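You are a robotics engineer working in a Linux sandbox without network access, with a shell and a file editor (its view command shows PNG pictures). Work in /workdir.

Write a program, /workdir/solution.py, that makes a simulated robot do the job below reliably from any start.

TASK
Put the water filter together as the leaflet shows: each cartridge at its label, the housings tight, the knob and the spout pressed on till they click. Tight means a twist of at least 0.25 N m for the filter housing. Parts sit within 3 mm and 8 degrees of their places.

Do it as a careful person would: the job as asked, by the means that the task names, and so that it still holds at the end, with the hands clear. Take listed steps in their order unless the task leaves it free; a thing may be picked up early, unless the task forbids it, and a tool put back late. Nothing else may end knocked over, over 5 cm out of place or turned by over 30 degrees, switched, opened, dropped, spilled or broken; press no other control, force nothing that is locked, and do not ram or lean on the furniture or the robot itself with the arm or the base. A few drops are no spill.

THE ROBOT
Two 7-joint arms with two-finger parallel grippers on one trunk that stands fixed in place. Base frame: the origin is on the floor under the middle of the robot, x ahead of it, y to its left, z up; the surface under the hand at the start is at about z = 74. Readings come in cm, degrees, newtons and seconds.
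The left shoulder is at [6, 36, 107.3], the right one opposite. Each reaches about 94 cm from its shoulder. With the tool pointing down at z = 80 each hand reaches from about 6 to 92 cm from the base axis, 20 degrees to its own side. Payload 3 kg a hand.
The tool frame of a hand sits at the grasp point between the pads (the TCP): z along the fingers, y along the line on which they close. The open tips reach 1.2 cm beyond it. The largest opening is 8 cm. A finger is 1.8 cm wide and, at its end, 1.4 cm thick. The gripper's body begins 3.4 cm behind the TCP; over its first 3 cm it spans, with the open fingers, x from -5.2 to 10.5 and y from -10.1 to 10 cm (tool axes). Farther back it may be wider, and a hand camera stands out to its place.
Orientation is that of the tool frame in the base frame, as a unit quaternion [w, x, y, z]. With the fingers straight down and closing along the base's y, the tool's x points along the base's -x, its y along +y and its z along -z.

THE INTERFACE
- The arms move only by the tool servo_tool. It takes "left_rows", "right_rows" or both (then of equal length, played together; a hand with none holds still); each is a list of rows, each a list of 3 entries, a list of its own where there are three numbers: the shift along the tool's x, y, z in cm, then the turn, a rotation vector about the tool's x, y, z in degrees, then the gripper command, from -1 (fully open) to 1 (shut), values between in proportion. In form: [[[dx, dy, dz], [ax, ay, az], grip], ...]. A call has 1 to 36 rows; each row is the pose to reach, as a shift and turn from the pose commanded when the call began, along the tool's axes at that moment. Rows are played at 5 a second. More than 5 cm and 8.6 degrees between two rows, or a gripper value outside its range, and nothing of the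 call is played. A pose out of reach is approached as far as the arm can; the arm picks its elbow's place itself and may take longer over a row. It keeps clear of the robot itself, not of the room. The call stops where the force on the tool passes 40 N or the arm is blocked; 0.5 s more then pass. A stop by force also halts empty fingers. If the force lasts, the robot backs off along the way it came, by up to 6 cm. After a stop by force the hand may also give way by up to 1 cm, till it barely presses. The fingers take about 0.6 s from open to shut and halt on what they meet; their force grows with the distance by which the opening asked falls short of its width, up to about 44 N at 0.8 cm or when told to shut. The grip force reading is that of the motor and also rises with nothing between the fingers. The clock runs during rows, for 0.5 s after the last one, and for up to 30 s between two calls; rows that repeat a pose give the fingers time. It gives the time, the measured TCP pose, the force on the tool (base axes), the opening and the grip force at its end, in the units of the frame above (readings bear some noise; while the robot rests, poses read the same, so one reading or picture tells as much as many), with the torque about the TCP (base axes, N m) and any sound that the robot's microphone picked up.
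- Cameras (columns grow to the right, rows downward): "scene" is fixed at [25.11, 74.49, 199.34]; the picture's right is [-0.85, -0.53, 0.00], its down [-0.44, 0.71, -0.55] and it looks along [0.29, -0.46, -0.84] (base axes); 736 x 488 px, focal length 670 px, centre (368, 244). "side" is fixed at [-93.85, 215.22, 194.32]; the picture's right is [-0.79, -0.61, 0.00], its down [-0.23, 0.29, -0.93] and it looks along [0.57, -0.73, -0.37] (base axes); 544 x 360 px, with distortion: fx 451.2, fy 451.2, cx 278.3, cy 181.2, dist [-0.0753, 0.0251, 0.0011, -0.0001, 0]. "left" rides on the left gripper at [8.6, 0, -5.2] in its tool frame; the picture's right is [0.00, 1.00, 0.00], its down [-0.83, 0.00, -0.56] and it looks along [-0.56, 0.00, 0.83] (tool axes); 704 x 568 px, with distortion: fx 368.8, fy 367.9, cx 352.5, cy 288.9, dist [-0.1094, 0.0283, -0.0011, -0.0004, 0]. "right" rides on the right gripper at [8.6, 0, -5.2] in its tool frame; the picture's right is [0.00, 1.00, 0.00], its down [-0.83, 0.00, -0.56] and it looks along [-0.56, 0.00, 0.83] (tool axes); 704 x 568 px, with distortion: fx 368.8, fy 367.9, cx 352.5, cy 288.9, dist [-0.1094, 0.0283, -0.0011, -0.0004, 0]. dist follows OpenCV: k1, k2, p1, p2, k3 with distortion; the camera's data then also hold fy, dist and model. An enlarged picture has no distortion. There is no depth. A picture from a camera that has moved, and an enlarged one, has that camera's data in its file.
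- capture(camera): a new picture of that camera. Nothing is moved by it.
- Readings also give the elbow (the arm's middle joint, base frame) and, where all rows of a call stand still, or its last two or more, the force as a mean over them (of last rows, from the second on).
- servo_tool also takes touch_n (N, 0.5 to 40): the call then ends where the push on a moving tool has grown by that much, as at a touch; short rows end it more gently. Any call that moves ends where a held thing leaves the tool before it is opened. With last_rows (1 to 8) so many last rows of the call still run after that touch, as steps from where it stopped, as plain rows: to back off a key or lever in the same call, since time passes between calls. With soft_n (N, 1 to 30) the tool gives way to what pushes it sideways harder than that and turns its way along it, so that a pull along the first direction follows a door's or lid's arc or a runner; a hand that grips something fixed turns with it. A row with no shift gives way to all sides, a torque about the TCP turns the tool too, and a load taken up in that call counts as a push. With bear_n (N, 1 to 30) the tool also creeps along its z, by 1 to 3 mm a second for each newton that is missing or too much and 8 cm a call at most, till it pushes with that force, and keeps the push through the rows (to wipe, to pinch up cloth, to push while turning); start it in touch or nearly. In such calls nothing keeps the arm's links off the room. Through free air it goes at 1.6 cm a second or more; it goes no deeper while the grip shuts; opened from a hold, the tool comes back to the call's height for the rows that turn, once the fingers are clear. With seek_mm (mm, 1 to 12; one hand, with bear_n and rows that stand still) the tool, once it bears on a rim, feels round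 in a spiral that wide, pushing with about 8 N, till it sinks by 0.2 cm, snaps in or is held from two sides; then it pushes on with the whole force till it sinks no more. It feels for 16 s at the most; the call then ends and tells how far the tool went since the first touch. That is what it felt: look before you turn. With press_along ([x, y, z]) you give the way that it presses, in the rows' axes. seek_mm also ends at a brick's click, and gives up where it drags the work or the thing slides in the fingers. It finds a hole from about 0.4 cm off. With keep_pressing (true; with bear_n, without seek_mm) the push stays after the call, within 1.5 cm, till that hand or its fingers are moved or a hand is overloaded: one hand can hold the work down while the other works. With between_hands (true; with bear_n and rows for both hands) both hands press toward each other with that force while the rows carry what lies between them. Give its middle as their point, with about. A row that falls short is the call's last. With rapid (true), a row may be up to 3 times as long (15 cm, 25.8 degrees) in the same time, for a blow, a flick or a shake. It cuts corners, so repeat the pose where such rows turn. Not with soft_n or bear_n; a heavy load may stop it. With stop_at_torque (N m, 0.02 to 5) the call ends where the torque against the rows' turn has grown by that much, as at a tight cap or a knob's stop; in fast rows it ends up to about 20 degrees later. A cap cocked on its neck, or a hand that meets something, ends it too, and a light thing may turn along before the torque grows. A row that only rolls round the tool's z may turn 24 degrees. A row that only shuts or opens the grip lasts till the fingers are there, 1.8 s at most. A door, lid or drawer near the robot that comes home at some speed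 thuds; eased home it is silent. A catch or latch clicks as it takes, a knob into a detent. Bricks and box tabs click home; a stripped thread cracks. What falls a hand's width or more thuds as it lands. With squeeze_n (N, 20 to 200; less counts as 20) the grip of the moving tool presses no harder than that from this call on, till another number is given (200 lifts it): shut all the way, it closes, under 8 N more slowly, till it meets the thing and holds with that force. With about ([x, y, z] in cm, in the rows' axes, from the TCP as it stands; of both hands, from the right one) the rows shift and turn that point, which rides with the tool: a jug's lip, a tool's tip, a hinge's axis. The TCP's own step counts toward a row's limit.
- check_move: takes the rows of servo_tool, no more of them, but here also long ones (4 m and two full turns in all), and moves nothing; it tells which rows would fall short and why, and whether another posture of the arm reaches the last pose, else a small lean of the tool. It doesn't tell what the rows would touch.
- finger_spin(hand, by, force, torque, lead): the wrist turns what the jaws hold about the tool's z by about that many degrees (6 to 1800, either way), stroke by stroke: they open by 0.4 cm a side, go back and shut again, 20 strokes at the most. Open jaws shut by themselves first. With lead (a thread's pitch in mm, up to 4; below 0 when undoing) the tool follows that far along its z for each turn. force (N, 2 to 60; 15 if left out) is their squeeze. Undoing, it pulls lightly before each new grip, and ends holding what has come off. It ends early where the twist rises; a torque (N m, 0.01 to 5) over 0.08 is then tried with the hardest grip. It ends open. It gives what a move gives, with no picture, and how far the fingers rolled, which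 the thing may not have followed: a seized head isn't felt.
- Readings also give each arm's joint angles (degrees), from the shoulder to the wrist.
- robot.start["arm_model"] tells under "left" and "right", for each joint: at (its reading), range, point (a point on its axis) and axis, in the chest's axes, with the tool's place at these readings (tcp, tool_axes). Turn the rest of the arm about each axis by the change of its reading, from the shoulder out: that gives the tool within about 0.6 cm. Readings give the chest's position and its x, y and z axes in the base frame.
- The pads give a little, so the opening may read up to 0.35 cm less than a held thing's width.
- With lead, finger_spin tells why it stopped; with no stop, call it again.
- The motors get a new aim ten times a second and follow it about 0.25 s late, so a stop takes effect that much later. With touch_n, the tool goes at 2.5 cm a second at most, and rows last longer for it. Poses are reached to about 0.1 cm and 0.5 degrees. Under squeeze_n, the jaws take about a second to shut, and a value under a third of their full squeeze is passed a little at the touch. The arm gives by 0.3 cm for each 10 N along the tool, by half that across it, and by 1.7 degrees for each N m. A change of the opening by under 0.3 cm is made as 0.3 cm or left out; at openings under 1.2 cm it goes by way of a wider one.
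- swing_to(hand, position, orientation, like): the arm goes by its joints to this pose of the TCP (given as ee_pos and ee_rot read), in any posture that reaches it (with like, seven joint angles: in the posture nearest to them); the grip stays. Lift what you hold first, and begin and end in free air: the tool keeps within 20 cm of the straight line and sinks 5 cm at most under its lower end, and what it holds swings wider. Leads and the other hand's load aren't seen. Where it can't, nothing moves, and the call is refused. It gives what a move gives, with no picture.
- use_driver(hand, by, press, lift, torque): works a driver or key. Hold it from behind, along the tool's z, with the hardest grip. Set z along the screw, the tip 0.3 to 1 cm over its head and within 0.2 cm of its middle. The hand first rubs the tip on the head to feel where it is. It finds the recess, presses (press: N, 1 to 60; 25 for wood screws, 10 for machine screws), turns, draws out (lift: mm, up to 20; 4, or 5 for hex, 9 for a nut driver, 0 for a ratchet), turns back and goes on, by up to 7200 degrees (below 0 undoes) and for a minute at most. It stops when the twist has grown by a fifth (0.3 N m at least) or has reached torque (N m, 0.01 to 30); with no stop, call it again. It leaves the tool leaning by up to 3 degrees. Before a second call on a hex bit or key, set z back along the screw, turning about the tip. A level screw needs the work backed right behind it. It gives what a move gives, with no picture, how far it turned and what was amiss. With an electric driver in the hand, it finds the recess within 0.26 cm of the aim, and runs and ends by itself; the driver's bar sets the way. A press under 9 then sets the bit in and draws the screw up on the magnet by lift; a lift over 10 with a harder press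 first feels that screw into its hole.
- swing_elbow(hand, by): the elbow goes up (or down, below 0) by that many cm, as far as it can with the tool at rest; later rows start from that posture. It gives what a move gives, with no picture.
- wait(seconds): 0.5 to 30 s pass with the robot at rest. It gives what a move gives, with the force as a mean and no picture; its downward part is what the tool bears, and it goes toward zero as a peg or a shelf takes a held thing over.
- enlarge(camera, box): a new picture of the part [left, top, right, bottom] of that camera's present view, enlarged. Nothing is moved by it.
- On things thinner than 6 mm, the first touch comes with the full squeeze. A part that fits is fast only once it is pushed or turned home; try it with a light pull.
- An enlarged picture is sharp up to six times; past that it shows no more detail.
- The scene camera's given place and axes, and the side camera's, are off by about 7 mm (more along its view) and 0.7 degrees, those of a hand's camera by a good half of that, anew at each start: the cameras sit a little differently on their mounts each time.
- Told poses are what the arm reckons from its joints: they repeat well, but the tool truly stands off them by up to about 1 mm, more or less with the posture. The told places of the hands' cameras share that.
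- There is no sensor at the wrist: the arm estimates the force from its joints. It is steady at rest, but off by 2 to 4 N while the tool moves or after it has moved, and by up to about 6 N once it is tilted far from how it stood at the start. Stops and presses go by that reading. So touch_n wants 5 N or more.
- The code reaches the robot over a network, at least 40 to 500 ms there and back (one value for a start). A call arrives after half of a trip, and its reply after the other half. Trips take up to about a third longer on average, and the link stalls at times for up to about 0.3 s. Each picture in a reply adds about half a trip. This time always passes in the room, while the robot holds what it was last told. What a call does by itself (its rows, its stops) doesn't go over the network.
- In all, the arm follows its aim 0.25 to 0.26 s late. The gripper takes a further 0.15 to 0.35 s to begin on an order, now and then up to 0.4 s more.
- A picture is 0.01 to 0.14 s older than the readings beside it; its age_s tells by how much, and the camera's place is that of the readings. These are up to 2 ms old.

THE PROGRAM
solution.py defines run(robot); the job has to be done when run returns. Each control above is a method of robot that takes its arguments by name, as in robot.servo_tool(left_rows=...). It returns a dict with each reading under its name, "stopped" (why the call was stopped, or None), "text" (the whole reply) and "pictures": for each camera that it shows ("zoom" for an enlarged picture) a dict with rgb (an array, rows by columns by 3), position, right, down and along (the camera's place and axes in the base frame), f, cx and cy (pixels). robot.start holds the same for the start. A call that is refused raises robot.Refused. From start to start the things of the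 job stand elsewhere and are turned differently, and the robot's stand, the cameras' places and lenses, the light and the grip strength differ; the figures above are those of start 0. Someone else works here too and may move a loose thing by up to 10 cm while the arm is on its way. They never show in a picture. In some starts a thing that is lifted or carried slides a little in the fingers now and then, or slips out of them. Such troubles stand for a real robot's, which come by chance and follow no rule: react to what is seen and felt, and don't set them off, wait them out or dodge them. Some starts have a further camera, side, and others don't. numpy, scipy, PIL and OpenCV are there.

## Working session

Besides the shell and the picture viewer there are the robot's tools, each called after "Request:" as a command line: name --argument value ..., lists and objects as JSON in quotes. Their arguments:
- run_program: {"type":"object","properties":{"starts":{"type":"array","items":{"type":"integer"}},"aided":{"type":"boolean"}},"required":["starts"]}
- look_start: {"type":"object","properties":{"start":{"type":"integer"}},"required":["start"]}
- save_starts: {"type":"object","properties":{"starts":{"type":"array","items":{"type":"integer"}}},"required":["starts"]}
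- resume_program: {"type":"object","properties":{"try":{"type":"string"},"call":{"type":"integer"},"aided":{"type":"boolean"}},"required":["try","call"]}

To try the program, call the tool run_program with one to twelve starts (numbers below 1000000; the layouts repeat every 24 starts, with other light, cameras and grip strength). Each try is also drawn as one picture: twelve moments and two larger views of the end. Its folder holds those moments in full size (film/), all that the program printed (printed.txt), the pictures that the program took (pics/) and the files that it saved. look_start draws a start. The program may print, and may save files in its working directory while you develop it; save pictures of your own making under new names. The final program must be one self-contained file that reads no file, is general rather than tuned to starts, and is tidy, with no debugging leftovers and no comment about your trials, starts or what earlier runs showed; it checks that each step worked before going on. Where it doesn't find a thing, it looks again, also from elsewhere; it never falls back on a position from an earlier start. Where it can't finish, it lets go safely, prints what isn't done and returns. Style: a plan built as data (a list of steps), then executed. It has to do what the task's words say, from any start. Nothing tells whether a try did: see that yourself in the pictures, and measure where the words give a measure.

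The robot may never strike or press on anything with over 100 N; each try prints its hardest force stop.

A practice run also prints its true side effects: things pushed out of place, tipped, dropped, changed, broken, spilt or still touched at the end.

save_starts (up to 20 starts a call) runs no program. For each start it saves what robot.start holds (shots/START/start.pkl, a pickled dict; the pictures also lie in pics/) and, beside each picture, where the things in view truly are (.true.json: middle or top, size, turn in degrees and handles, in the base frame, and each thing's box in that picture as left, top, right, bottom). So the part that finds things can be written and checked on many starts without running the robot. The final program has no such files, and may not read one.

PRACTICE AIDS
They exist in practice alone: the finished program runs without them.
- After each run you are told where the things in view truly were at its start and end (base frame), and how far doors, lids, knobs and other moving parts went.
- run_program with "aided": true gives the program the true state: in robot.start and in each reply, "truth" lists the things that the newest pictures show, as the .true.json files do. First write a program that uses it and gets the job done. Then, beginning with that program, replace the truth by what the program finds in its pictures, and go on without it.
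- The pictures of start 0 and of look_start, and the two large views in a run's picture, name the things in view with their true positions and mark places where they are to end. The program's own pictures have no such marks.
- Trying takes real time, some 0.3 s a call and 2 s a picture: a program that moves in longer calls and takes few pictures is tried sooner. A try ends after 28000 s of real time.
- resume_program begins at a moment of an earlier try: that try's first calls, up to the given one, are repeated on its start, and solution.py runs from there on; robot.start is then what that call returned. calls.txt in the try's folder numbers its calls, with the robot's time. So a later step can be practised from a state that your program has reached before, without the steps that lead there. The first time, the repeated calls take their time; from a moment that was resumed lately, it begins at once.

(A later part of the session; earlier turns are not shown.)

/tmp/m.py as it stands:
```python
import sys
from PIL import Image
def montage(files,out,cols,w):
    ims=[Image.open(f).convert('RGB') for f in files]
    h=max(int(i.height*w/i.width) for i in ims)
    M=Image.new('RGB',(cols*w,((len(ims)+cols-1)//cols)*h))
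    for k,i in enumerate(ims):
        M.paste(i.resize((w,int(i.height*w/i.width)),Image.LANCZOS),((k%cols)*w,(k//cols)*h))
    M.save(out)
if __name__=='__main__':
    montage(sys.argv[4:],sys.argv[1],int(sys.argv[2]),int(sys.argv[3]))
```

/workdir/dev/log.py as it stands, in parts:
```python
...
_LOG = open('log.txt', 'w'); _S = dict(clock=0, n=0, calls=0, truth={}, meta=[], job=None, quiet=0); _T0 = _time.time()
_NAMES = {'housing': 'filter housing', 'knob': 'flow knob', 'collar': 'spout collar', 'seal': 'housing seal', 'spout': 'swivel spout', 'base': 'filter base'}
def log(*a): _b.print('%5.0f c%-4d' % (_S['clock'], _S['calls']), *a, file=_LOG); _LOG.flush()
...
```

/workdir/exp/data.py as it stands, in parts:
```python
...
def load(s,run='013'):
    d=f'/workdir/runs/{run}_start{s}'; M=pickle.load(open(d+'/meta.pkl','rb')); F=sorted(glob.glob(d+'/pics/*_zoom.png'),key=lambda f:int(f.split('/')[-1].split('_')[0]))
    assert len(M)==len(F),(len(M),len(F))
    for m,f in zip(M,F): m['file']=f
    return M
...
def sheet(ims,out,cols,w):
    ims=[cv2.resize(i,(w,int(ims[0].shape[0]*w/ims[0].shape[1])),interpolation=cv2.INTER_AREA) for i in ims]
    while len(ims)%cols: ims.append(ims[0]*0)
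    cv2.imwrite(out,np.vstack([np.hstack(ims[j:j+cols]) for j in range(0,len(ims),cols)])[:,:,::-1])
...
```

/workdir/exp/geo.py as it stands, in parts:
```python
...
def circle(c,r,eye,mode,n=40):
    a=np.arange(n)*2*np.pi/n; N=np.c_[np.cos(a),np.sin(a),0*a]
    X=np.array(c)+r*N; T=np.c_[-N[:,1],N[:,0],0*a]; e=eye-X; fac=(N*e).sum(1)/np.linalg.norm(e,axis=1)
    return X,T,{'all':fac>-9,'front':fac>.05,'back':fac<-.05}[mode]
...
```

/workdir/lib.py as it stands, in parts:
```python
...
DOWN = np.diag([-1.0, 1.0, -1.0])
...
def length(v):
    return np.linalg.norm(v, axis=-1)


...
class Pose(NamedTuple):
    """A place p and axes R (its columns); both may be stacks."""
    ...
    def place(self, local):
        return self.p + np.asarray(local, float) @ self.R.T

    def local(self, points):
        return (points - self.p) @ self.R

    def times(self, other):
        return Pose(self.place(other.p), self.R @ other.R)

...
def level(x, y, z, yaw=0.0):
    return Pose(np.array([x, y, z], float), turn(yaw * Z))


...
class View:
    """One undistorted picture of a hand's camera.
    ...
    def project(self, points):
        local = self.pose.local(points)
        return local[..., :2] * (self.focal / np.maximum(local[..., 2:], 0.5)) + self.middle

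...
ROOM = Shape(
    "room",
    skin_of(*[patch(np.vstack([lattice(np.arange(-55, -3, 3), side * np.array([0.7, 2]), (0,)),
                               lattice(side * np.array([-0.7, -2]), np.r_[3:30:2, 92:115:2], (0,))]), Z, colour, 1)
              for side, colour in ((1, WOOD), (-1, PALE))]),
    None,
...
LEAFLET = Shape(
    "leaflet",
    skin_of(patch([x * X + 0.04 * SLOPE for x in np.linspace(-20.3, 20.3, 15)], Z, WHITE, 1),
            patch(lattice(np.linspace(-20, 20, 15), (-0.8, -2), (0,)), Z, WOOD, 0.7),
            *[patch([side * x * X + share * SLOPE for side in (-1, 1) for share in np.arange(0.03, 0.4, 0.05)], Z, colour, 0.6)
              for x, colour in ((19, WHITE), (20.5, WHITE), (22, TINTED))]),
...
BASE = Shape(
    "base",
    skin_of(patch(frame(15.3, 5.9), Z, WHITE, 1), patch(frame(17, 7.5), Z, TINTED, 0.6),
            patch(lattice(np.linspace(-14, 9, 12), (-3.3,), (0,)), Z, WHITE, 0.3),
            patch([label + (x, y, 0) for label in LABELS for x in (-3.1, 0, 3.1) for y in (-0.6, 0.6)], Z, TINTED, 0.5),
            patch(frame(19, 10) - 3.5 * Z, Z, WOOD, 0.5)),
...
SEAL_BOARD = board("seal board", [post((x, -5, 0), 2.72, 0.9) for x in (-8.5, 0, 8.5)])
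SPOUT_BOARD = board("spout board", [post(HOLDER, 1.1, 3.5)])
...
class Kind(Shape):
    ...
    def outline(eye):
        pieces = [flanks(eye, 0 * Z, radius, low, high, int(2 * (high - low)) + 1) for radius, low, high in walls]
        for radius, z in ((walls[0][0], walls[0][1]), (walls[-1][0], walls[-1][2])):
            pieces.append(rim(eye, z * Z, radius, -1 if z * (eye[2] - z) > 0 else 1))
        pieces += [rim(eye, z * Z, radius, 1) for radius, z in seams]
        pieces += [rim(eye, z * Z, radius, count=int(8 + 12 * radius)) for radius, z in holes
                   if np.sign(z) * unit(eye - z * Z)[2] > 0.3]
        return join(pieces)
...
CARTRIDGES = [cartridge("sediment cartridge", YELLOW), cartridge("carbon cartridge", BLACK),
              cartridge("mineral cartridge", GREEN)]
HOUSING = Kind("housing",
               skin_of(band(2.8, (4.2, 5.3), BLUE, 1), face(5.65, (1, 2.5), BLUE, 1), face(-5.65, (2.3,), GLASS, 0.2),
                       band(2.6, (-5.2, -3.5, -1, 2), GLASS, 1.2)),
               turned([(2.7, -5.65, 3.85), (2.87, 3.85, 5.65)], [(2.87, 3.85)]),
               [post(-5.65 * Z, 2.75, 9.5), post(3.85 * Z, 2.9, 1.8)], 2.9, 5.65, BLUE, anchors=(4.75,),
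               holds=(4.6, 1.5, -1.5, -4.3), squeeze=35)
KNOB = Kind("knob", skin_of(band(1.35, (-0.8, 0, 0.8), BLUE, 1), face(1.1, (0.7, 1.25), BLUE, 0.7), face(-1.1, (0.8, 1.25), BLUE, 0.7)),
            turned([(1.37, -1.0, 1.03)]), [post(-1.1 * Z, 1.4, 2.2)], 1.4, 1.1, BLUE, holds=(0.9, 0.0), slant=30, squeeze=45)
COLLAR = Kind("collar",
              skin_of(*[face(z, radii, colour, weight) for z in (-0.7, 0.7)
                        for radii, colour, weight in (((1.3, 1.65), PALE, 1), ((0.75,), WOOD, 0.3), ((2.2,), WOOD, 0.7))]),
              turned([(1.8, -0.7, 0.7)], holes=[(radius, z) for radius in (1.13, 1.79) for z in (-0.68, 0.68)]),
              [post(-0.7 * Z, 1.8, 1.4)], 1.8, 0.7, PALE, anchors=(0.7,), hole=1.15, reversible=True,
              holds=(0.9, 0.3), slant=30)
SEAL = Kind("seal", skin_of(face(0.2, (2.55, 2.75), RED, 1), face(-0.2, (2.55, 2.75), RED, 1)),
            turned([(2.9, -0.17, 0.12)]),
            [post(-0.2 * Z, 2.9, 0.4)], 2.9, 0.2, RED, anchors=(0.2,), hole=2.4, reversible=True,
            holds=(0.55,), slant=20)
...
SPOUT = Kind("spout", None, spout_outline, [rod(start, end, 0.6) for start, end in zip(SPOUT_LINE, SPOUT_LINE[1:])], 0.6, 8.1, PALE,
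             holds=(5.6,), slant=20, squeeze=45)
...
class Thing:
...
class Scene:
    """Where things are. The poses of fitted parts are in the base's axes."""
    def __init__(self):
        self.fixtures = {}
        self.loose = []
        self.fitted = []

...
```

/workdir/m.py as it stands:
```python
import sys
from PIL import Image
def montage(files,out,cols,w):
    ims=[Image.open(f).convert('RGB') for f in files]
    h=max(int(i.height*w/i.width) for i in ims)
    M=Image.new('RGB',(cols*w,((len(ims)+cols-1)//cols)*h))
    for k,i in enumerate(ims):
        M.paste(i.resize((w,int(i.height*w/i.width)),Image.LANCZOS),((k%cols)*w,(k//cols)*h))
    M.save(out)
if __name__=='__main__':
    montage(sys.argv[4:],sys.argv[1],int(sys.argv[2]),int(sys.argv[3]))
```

```bash
cd /workdir; cut -c1-230 runs/014_start30/log.txt | sed -n '151,230p' | grep -v "touch_n': [97]}.*gf 0.[0-9] $"; echo; cut -c1-230 runs/014_start32/log.txt | sed -n '/housing tight on neck 1/,$p' | grep -v "touch_n': [97]}.*gf 0.[0-9] $" | head -70
```

```text
  748 c415       wait r {'seconds': 0.5} [ 73.52 -33.78  85.39] F [-1.7, 1.9, 1.8] w 5.76 gf 33.1 
  755 c419    fit see_held housing [419] share 0.64 moved [-0.13 -0.01 -0.01] [ 0.    2.55 -0.  ] at [68.11  3.56 94.2 ] TRUE d [ 0.09 -0.06  0.  ] tilt 0 yaw -91.0 
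  755 c419    fit track_base base [419] share 0.94 moved [-0.03  0.09  0.  ] [-0.    0.    0.07] at [67.66  0.11 77.5 ] TRUE d [ 0.14  0.09 -0.4 ] tilt 0 yaw -93.0 yaw -92.9
  757 c421    fit see_held housing [421] share 0.69 moved [-0.04  0.   -0.01] [ 0.   -0.31 -0.  ] at [67.82  3.59 94.1 ] TRUE d [0.08 0.01 0.  ] tilt 3 yaw -91.0 
  757 c421    fit track_base base [421] share 0.94 moved [ 0. -0.  0.] [-0.    0.   -0.01] at [67.67  0.11 77.5 ] TRUE d [ 0.13  0.09 -0.4 ] tilt 0 yaw -93.0 yaw -92.9
  768 c426       servo r {'touch_n': 6} [67.76  3.65 88.83] F [0.5, 1.1, -1.3] w 5.76 gf 33.7 stopped in row 27 (right hand): the force on the tool changed by as much as was asked; the
  824 c427       finge r {'hand': 'right', 'by': 720, 'force': 25, 'torque': 0.4, 'lead': 3} [67.9   3.6  88.37] F [-1.1, 0.4, 1.9] w 7.28 gf 0.1  fingers rolled: 720.0
  851 c428       finge r {'hand': 'right', 'by': 720, 'force': 25, 'torque': 0.4, 'lead': 3} [68.03  3.54 88.22] F [-1.6, 0.0, 1.5] w 7.32 gf 0.1 the twist at the wrist rose to the torque asked for fingers rolled: 188.0
  862 c436    fit track_base base [433, 436] share 0.97 moved [ 0.04 -0.11 -0.  ] [-0.   -0.   -1.18] at [67.71 -0.01 77.5 ] TRUE d [ 0.09  0.11 -0.4 ] tilt 0 yaw -94.0 yaw -94.1
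  862 c436    fit check_seat housing [433, 436] share 0.49 moved [-0.05 -0.04 -0.22] [-0.48  1.29  0.  ] at [67.91  3.45 83.33] TRUE d [0.09 0.05 0.17] tilt 0 yaw 78.0 
  862 c436  ===== housing tight on neck 3 real 999 cpu 78
  862 c436    move stage right housing [ 68.79 -49.26  76.85] cost 13.9 pick[tw -2 lean 10] put[tw 90 lean 9] [48.   4.6 76.9] 0.6s
  873 c442    track housing [ 68.79 -49.17  76.85] tilt 90 TRUE d [ 0.11 -0.03  0.05] tilt 89 yaw 178.0 0.4s
  873 c442    move stage right housing [ 68.79 -49.17  76.85] cost 13.8 pick[tw -2 lean 9] put[tw 90 lean 9] [48.   4.6 76.9] 0.4s
  879 c445    fit confirm housing [445] share 0.41 moved [-0.03  0.1  -0.  ] [0.   0.   0.31] at [ 68.76 -49.06  76.85] TRUE d [ 0.14 -0.14  0.05] tilt 89 yaw 178.0 
  889 c451       servo r {'squeeze_n': 35} [ 73.38 -49.27  76.82] F [-2.1, 1.0, 3.0] w 5.72 gf 31.7 
  890 c452       wait r {'seconds': 0.5} [ 73.38 -49.27  76.82] F [-2.1, 1.1, 3.0] w 5.72 gf 31.5 
  902 c457    fit see_held housing [457] share 0.73 moved [-0.07  0.01 -0.1 ] [ 0.    0.81 -0.  ] at [48.01 -0.05 80.02] TRUE d [ 0.09  0.05 -0.12] tilt 89 yaw -106.0 
  906 c459       servo r {'touch_n': 6} [47.88  4.61 76.79] F [-2.8, 1.2, 0.8] w 5.72 gf 30.9 stopped in row 6 (right hand): the force on the tool changed by as much as was asked; the 
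  909 c461    move stage right housing [47.92  0.07 76.9 ] cost 2.9 pick[tw 90 lean 40] put[tw 74 lean 50] [48.    0.   84.25] 1.0s
  919 c467    track housing [47.47  0.04 76.85] tilt 90 TRUE d [0.13 0.06 0.05] tilt 89 yaw -174.0 0.3s
  919 c467    move stage right housing [47.47  0.04 76.85] cost 2.9 pick[tw 90 lean 39] put[tw 74 lean 50] [48.    0.   84.25] 0.5s
  923 c470    fit confirm housing [470] share 0.41 moved [ 0.   -0.01 -0.  ] [-0.   -0.    0.23] at [47.47  0.02 76.85] TRUE d [0.13 0.08 0.05] tilt 89 yaw -174.0 
  933 c476       servo r {'squeeze_n': 35} [47.39  4.65 76.84] F [-2.1, 1.4, 2.2] w 5.7 gf 32.7 
  934 c477       wait r {'seconds': 0.5} [47.39  4.65 76.84] F [-2.4, 1.8, 2.2] w 5.7 gf 33.4 
  941 c481    fit see_held housing [481] share 0.40 moved [-0.2  -0.01  0.01] [ 0.    5.06 -0.  ] at [48.05  0.17 82.81] TRUE d [ 0.05 -0.07 -0.11] tilt 1 yaw -113.0 
  944 c483       servo r {'touch_n': 6} [47.81 -0.49 84.45] F [-3.3, 3.1, 2.9] w 5.7 gf 33.0 stopped in row 5 (right hand): the force on the tool changed by as much as was asked; the 
  947 c485    move FINAL left housing [47.94  0.01 79.65] cost 0.0 pick[tw 0 lean 0] put[tw -4 lean 0] [67.35 -4.99 88.9 ] 0.3s
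  950 c487       servo r {} [ 44.48 -10.02  95.13] F [-2.9, 0.3, 0.8] w 8.0 gf 0.1 stopped in row 7 (right hand): the arm was blocked; the commanded pose is now the measured
  950 c487    travel failed: the right hand was stopped on its way: stopped in row 7 (right hand): the arm was blocked; the commanded pose is now the measured one
  950 c487  !!! housing tight on neck 3: the right hand was stopped on its way: stopped in row 7 (right hand): the arm was blocked; the commanded pose is now the measured one
  952 c489       servo r {} [44.41 -9.86 95.28] F [-1.7, 1.2, 1.1] w 8.0 gf 0.0 stopped in row 2 (right hand): the arm was blocked; the commanded pose is now the measured
  952 c489    travel failed: the right hand was stopped on its way: stopped in row 2 (right hand): the arm was blocked; the commanded pose is now the measured one
  952 c489  !!! housing tight on neck 3: the right hand was stopped on its way: stopped in row 2 (right hand): the arm was blocked; the commanded pose is now the measured one
  952 c489  !!! Not done: housing tight on neck 3; knob clicked on its stem; collar over the socket; spout clicked into the socket
  953 c491       servo r {} [44.26 -9.94 95.44] F [-1.9, 2.7, 0.2] w 8.0 gf 0.1 stopped in row 3 (right hand): the arm was blocked; the commanded pose is now the measured
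  953 c491    travel failed: the right hand was stopped on its way: stopped in row 3 (right hand): the arm was blocked; the commanded pose is now the measured one
  953 c491  Traceback (most recent call last):
  File "solution.py", line 1609, in run
    try: _run(_Robot(robot))
         ~~~~^^^^^^^^^^^^^^^
  File "solution.py", line 1525, in run
    job.park(arm, job.scene.solids())
    ~~~~~~~~^^^^^^^^^^^^^^^^^^^^^^^^^
  File "solution.py", line 1339, in park
    arm.travel(place, solids)
    ~~~~~~~~~~^^^^^^^^^^^^^^^
  File "solution.py", line 1604, in _travel_logged
    try: return _travel(arm, *a, **k)
                ~~~~~~~^^^^^^^^^^^^^^
  File "solution.py", line 402, in travel
    raise Setback(f"the {self.name} hand was stopped on its way: {self.reply['stopped']}")
<run_path>.Setback: the right hand was stopped on its way: stopped in row 3 (right hand): the arm was blocked; the commanded pose is now the measured one

  953 c491  END real 1072 cpu 84

  467 c312  ===== housing tight on neck 1 real 542 cpu 40
  467 c312    move stage right housing [ 73.   -27.89  80.85] cost 0.4 pick[tw 0 lean 0] put[tw 0 lean 0] [45.    4.   84.25] 1.6s
  481 c320    track housing [ 72.7  -27.83  80.85] tilt 0 TRUE d [ 0.2  -0.17 -0.05] tilt 0 yaw -90.0 3.8s
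  481 c320    move stage right housing [ 72.7  -27.83  80.85] cost 0.4 pick[tw 0 lean 0] put[tw 0 lean 0] [45.    4.   84.25] 0.6s
  490 c323    fit confirm housing [323] share 0.33 moved [-0.08  0.   -0.  ] [ 0. -0. -0.] at [ 72.61 -27.83  80.85] TRUE d [ 0.29 -0.17 -0.05] tilt 0 yaw -90.0 
  500 c329       servo r {'squeeze_n': 35} [ 72.65 -27.85  85.52] F [0.0, 1.1, 1.2] w 5.76 gf 35.4 
  501 c330       wait r {'seconds': 0.5} [ 72.65 -27.85  85.52] F [0.0, 1.0, 1.2] w 5.76 gf 34.3 
  508 c334    fit see_held housing [334] share 0.49 moved [-0.25 -0.01  0.02] [ 0.    1.43 -0.  ] at [45.23  3.98 82.34] TRUE d [-0.03  0.02  0.06] tilt 1 yaw -90.0 
  512 c336       servo r {'touch_n': 6} [44.65  4.04 84.3 ] F [-0.1, -0.3, 0.0] w 5.76 gf 34.9 stopped in row 7 (right hand): the force on the tool changed by as much as was asked; the 
  515 c338    move FINAL left housing [44.97  4.03 79.65] cost -0.0 pick[tw 0 lean 0] put[tw -5 lean 0] [66.09 16.66 88.9 ] 0.3s
  527 c346  !!! housing tight on neck 1: the housing is not where it was
  574 c384    fit track_base base [349, 352, 355] share 0.92 moved [-0.    0.08  0.  ] [ 0.   0.  -0.1] at [65.04  4.81 77.5 ] TRUE d [ 0.06 -0.11 -0.4 ] tilt 0 yaw -95.0 yaw -95.5
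  574 c384    fit judged_spout spout [349, 352, 355] share 0.56 moved [-0.04 -0.03 -0.08] [ 0.2  -0.93 -1.02] at [ 65.05 -35.4   83.22] TRUE d [ 0.15 -0.17  0.04] tilt 1 yaw -90.0 yaw -91.1
  574 c384  parts (7 s cpu, total 65)
  574 c384       housing [ 74.94 -18.74  78.05] tilt 90 TRUE d [ 0.16 -0.26 -0.15] tilt 90 yaw 144.0
  574 c384       housing [ 81.55 -40.78  76.85] tilt 90 TRUE d [-0.05 -0.12  0.05] tilt 89 yaw 69.0
  574 c384       housing [44.95  4.04 79.65] tilt 0 TRUE d [ 0.05 -0.04 -0.05] tilt 0 yaw -90.0
  574 c384       knob [ 64.65 -22.04  76.3 ] tilt 0 TRUE d [ 0.05 -0.16 -0.  ] tilt 0 yaw -155.0
  574 c384       spout [ 65.05 -35.4   83.22] tilt 1 TRUE d [-3.45 -0.1  -0.02] tilt 1 yaw -90.0
  574 c384       collar [52.58 -9.79 74.7 ] tilt 0 TRUE d [ 0.02 -0.11 -0.  ] tilt 0 yaw 1.0
  574 c384    move FINAL left housing [44.95  4.04 79.65] cost 0.0 pick[tw 0 lean 0] put[tw -5 lean 0] [66.19 16.75 88.9 ] 0.2s
  596 c392    track housing [45.05  4.12 79.65] tilt 0 TRUE d [-0.05 -0.12 -0.05] tilt 0 yaw -90.0 1.7s
  596 c392    move FINAL left housing [45.05  4.12 79.65] cost 0.0 pick[tw 0 lean 0] put[tw -5 lean 0] [66.19 16.75 88.9 ] 0.1s
  603 c395    fit confirm housing [395] share 0.30 moved [-0.05 -0.12  0.  ] [-0. -0. -0.] at [45.    4.01 79.65] TRUE d [-0.   -0.01 -0.05] tilt 0 yaw -90.0 
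  603 c395  !!! housing tight on neck 1: the housing is not where it was
  651 c435    fit track_base base [400, 403, 406] share 0.87 moved [-0.   -0.06  0.  ] [ 0.   0.  -0.2] at [65.03  4.7  77.5 ] TRUE d [ 0.07 -0.   -0.4 ] tilt 0 yaw -95.0 yaw -95.5
  651 c435    fit judged_spout spout [400, 403, 406] share 0.53 moved [-0.04 -0.02 -0.13] [ 0.31 -0.88 -0.81] at [ 65.03 -35.37  83.17] TRUE d [ 0.17 -0.19  0.08] tilt 1 yaw -90.0 yaw -90.9
  651 c435  parts (9 s cpu, total 85)
  651 c435       housing [ 74.94 -18.7   78.05] tilt 90 TRUE d [ 0.16 -0.3  -0.15] tilt 90 yaw 144.0
  651 c435       housing [ 81.55 -40.75  76.85] tilt 90 TRUE d [-0.05 -0.15  0.05] tilt 89 yaw 69.0
  651 c435       housing [44.93  4.06 79.65] tilt 0 TRUE d [ 0.07 -0.06 -0.05] tilt 0 yaw -90.0
  651 c435       knob [ 64.65 -22.03  76.3 ] tilt 0 TRUE d [ 0.05 -0.17 -0.  ] tilt 0 yaw -155.0
  651 c435       spout [ 65.03 -35.37  83.17] tilt 1 TRUE d [-3.43 -0.13  0.03] tilt 1 yaw -90.0
  651 c435       collar [52.57 -9.79 74.7 ] tilt 0 TRUE d [ 0.03 -0.11  0.  ] tilt 0 yaw 1.0
  651 c435    move FINAL left housing [44.93  4.06 79.65] cost 0.0 pick[tw 0 lean 0] put[tw -5 lean 0] [66.18 16.65 88.9 ] 0.2s
  673 c443    track housing [45.04  4.13 79.65] tilt 0 TRUE d [-0.04 -0.13 -0.05] tilt 0 yaw -90.0 1.2s
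  673 c443    move FINAL left housing [45.04  4.13 79.65] cost 0.0 pick[tw 0 lean 0] put[tw -5 lean 0] [66.18 16.65 88.9 ] 0.1s
  679 c446    fit confirm housing [446] share 0.31 moved [-0.03 -0.12  0.  ] [-0. -0. -0.] at [45.01  4.   79.65] TRUE d [-0.01 -0.   -0.05] tilt 0 yaw -90.0 
  688 c452       servo l {'squeeze_n': 35} [45.02  4.03 84.26] F [-0.4, -0.7, 2.2] w 5.76 gf 34.9 
  690 c453       wait l {'seconds': 0.5} [45.02  4.03 84.26] F [-0.3, -0.3, 2.2] w 5.76 gf 35.1 
  696 c457    fit see_held housing [457] share 0.47 moved [-0.04 -0.    0.13] [ 0.    1.45 -0.  ] at [66.21 16.7  94.04] TRUE d [-0.01  0.1   0.06] tilt 0 yaw -95.0 
  696 c457    fit track_base base [457] share 0.94 moved [-0.05 -0.03 -0.  ] [-0.    0.    0.11] at [64.98  4.67 77.5 ] TRUE d [ 0.12  0.03 -0.4 ] tilt 0 yaw -95.0 yaw -95.4
  705 c461       servo l {'touch_n': 6} [66.19 16.61 88.94] F [3.1, 1.5, -1.0] w 5.76 gf 35.3 stopped in row 27 (left hand): the force on the tool changed by as much as was asked; the 
  750 c462       finge l {'hand': 'left', 'by': 720, 'force': 25, 'torque': 0.4, 'lead': 3} [66.02 16.61 88.46] F [-1.8, 0.5, 1.3] w 7.28 gf 0.1  fingers rolled: 720.0
  777 c463       finge l {'hand': 'left', 'by': 720, 'force': 25, 'torque': 0.4, 'lead': 3} [66.16 16.56 88.31] F [-1.2, 1.2, -0.7] w 7.28 gf 0.0 the twist at the wrist rose to the torque asked for fingers rolled: 182.0
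  780 c465    travel failed: the left hand has no free way to [64. 16. 97.]
  780 c465    travel failed: the left hand has no free way to [65. 19. 97.]
  780 c465    fit track_base base [] share 0.00 moved [0. 0. 0.] [ 0.  0. -0.] at [64.98  4.67 77.5 ] TRUE d [ 0.12  0.13 -0.4 ] tilt 0 yaw -96.0 yaw -95.4
  780 c465  !!! housing tight on neck 1: the base is not where it was
  780 c465  !!! Not done: housing tight on neck 1; housing tight on neck 2; housing tight on neck 3; knob clicked on its stem; collar over the socket; spout clicked into the socket
  780 c465    travel failed: the left hand has no free way to [ 36.  38. 108.]
  780 c465  Traceback (most recent call last):
  File "solution.py", line 1609, in run
    try: _run(_Robot(robot))
         ~~~~^^^^^^^^^^^^^^^
  File "solution.py", line 1525, in run
    job.park(arm, job.scene.solids())
    ~~~~~~~~^^^^^^^^^^^^^^^^^^^^^^^^^
  File "solution.py", line 1339, in park
    arm.travel(place, solids)
    ~~~~~~~~~~^^^^^^^^^^^^^^^
  File "solution.py", line 1604, in _travel_logged
    try: return _travel(arm, *a, **k)
                ~~~~~~~^^^^^^^^^^^^^^
  File "solution.py", line 400, in travel
    raise Setback(f"the {self.name} hand has no free way to {goal.p.round()}")
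<run_path>.Setback: the left hand has no free way to [ 36.  38. 108.]

  780 c465  END real 926 cpu 88
```

```bash
cd /workdir; d=runs/014_start30; python3 m.py v/a.png 4 480 $d/d0087* $d/d0104*see* $d/d0198* $d/d0207*see* $d/d0297*see* $d/d0323* $d/d0334*see* $d/d0334*base* $d/d0345*seat* $d/d0348*seat* $d/d0114*seat* $d/d0273*
```

```text
(no output)
```

View /workdir/v/a.png

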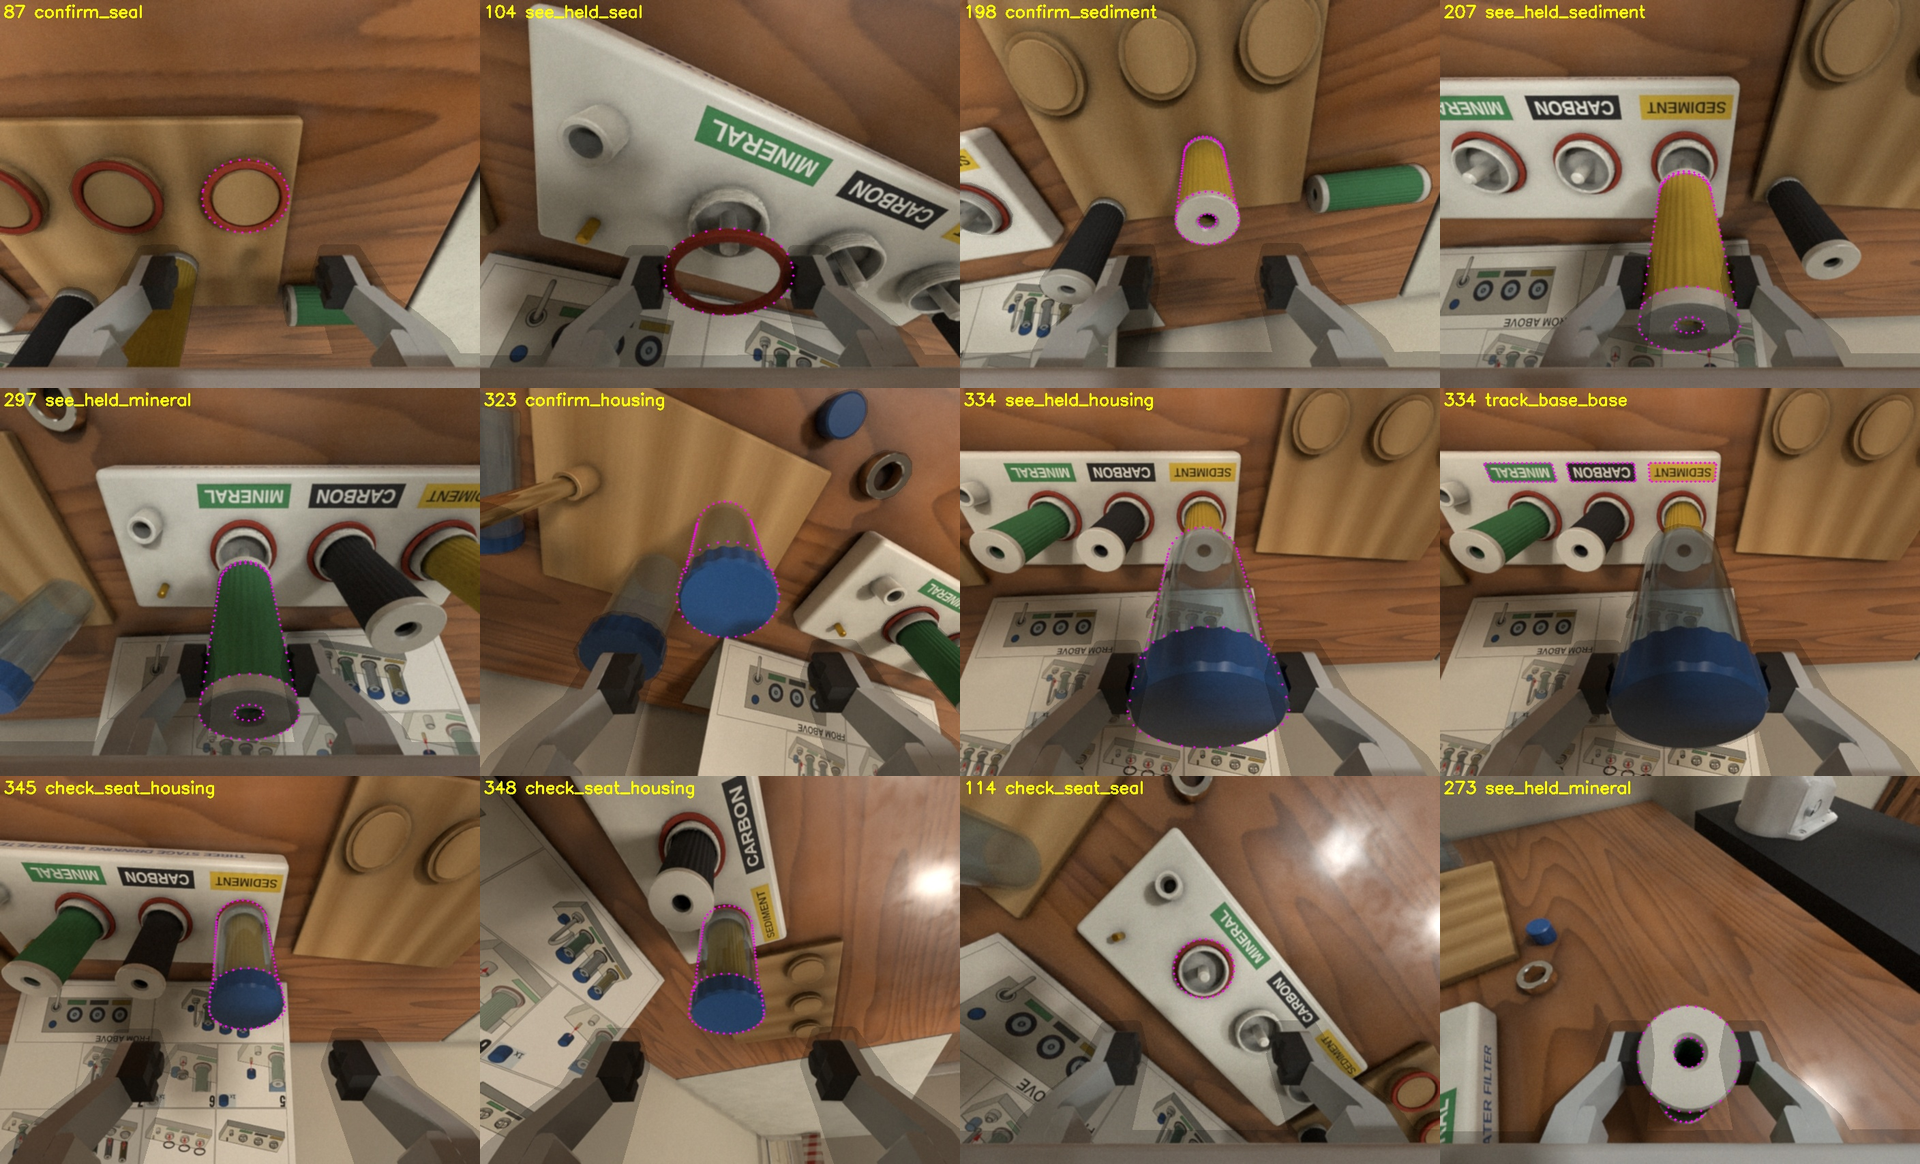

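```bash
cd /workdir; ls runs/014_start30/pics | head -5; cat > exp/live.py <<'E'
import sys,glob,pickle; sys.path.insert(0,'/workdir')
from lib import *
from data import sheet
np.set_printoptions(precision=2,suppress=True,linewidth=190)
K={k.name:k for k in [HOUSING,KNOB,COLLAR,SEAL,BASE,ROOM,LEAFLET,SEAL_BOARD,SPOUT_BOARD,SPOUT]+CARTRIDGES}
NAMES={'housing':'filter housing','knob':'flow knob','collar':'spout collar','seal':'housing seal','spout':'swivel spout'}
class A: pass
class Run:
    def __init__(s,name):
        s.d=glob.glob('/workdir/runs/'+name)[0]; M=pickle.load(open(s.d+'/meta.pkl','rb'))
        F=sorted(glob.glob(s.d+'/pics/*_zoom.png'),key=lambda f:int(f.split('/')[-1].split('_')[0]))[-len(M):]
        for m,f in zip(M,F): m['file']=f
        s.M={m['call']:m for m in M}; s.mount={m['hand']:m['mount'] for m in M}
    def view(s,c):
        m=s.M[c]; a=A(); a.name=m['hand']; a.mount=s.mount[a.name].copy(); a.white=m['white']; a.pose=Pose(*m['pose']); a.width=m['width']
        a.held=m['held'] and Thing(K[m['held'][0]],Pose(*m['held'][1]))
        p,R=m['told']; rgb=np.ascontiguousarray(cv2.imread(m['file'])[:,:,::-1])
        v=View(dict(right=R[:,0],down=R[:,1],along=R[:,2],position=p,f=m['f'],cx=m['middle'][0]+.5,cy=m['middle'][1]+.5,rgb=rgb),a); v.raw=rgb; v.meta=m; v.number=c; return v
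    def scene(s,c):
        m=s.M[c]; sc=Scene(); sc.fixtures={K[n]:Pose(*p) for n,p in m['fixtures'].items()}
        sc.loose=[Thing(K[n],Pose(*p)) for n,p in m['loose']]; sc.fitted=[Thing(K[n],Pose(*p)) for n,p in m['fitted']]; return sc
def crop(v,items,R,n=600,c=None):
    c=items[0][1].p if c is None else c; q=v.project(c); r=R*v.focal/length(c-v.pose.p); k=r/(n/2); T=np.array([[k,0,q[0]-r],[0,k,q[1]-r]])
    im=cv2.warpAffine(v.raw,T,(n,n),flags=cv2.WARP_INVERSE_MAP|cv2.INTER_CUBIC); im=np.clip(im*(200/np.percentile(im,98)),0,255).astype('u1')
    for kind,pose in items:
        for p in (v.project(pose.place(kind.outline(pose.local(v.pose.p))[0]))-q+r)/k:
            if abs(p).max()<5000: cv2.circle(im,(int(p[0]*16),int(p[1]*16)),22,(255,0,255),-1,cv2.LINE_AA,4)
    cv2.putText(im,str(v.number),(5,22),0,.7,(255,255,0),2)
    return im
E
cd exp; cat > t12.py <<'E'
from live import *
r=Run('014_start30'); ims=[]
v=r.view(323); ims.append(crop(v,[(HOUSING,level(66.25,-28.95,80.85))],7,900,np.array([66.25,-28.95,83])))
v=r.view(334); ims.append(crop(v,[(HOUSING,v.arm.pose.times(Pose(np.array([-.18,0,4.66]),DOWN)))],8,900,v.arm.pose.p-2*Z))
v=r.view(207); ims.append(crop(v,[(CARTRIDGES[0],v.arm.pose.times(v.arm.held.pose))],6,900,v.arm.pose.p-1.5*Z))
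v=r.view(445); ims.append(crop(v,[(HOUSING,r.scene(445).loose[0].pose)],8,900))
sheet(ims,'../v/a.png',2,900)
E
python3 t12.py
```

```text
000_left.json
000_left.png
000_right.json
000_right.png
000_scene.json
```

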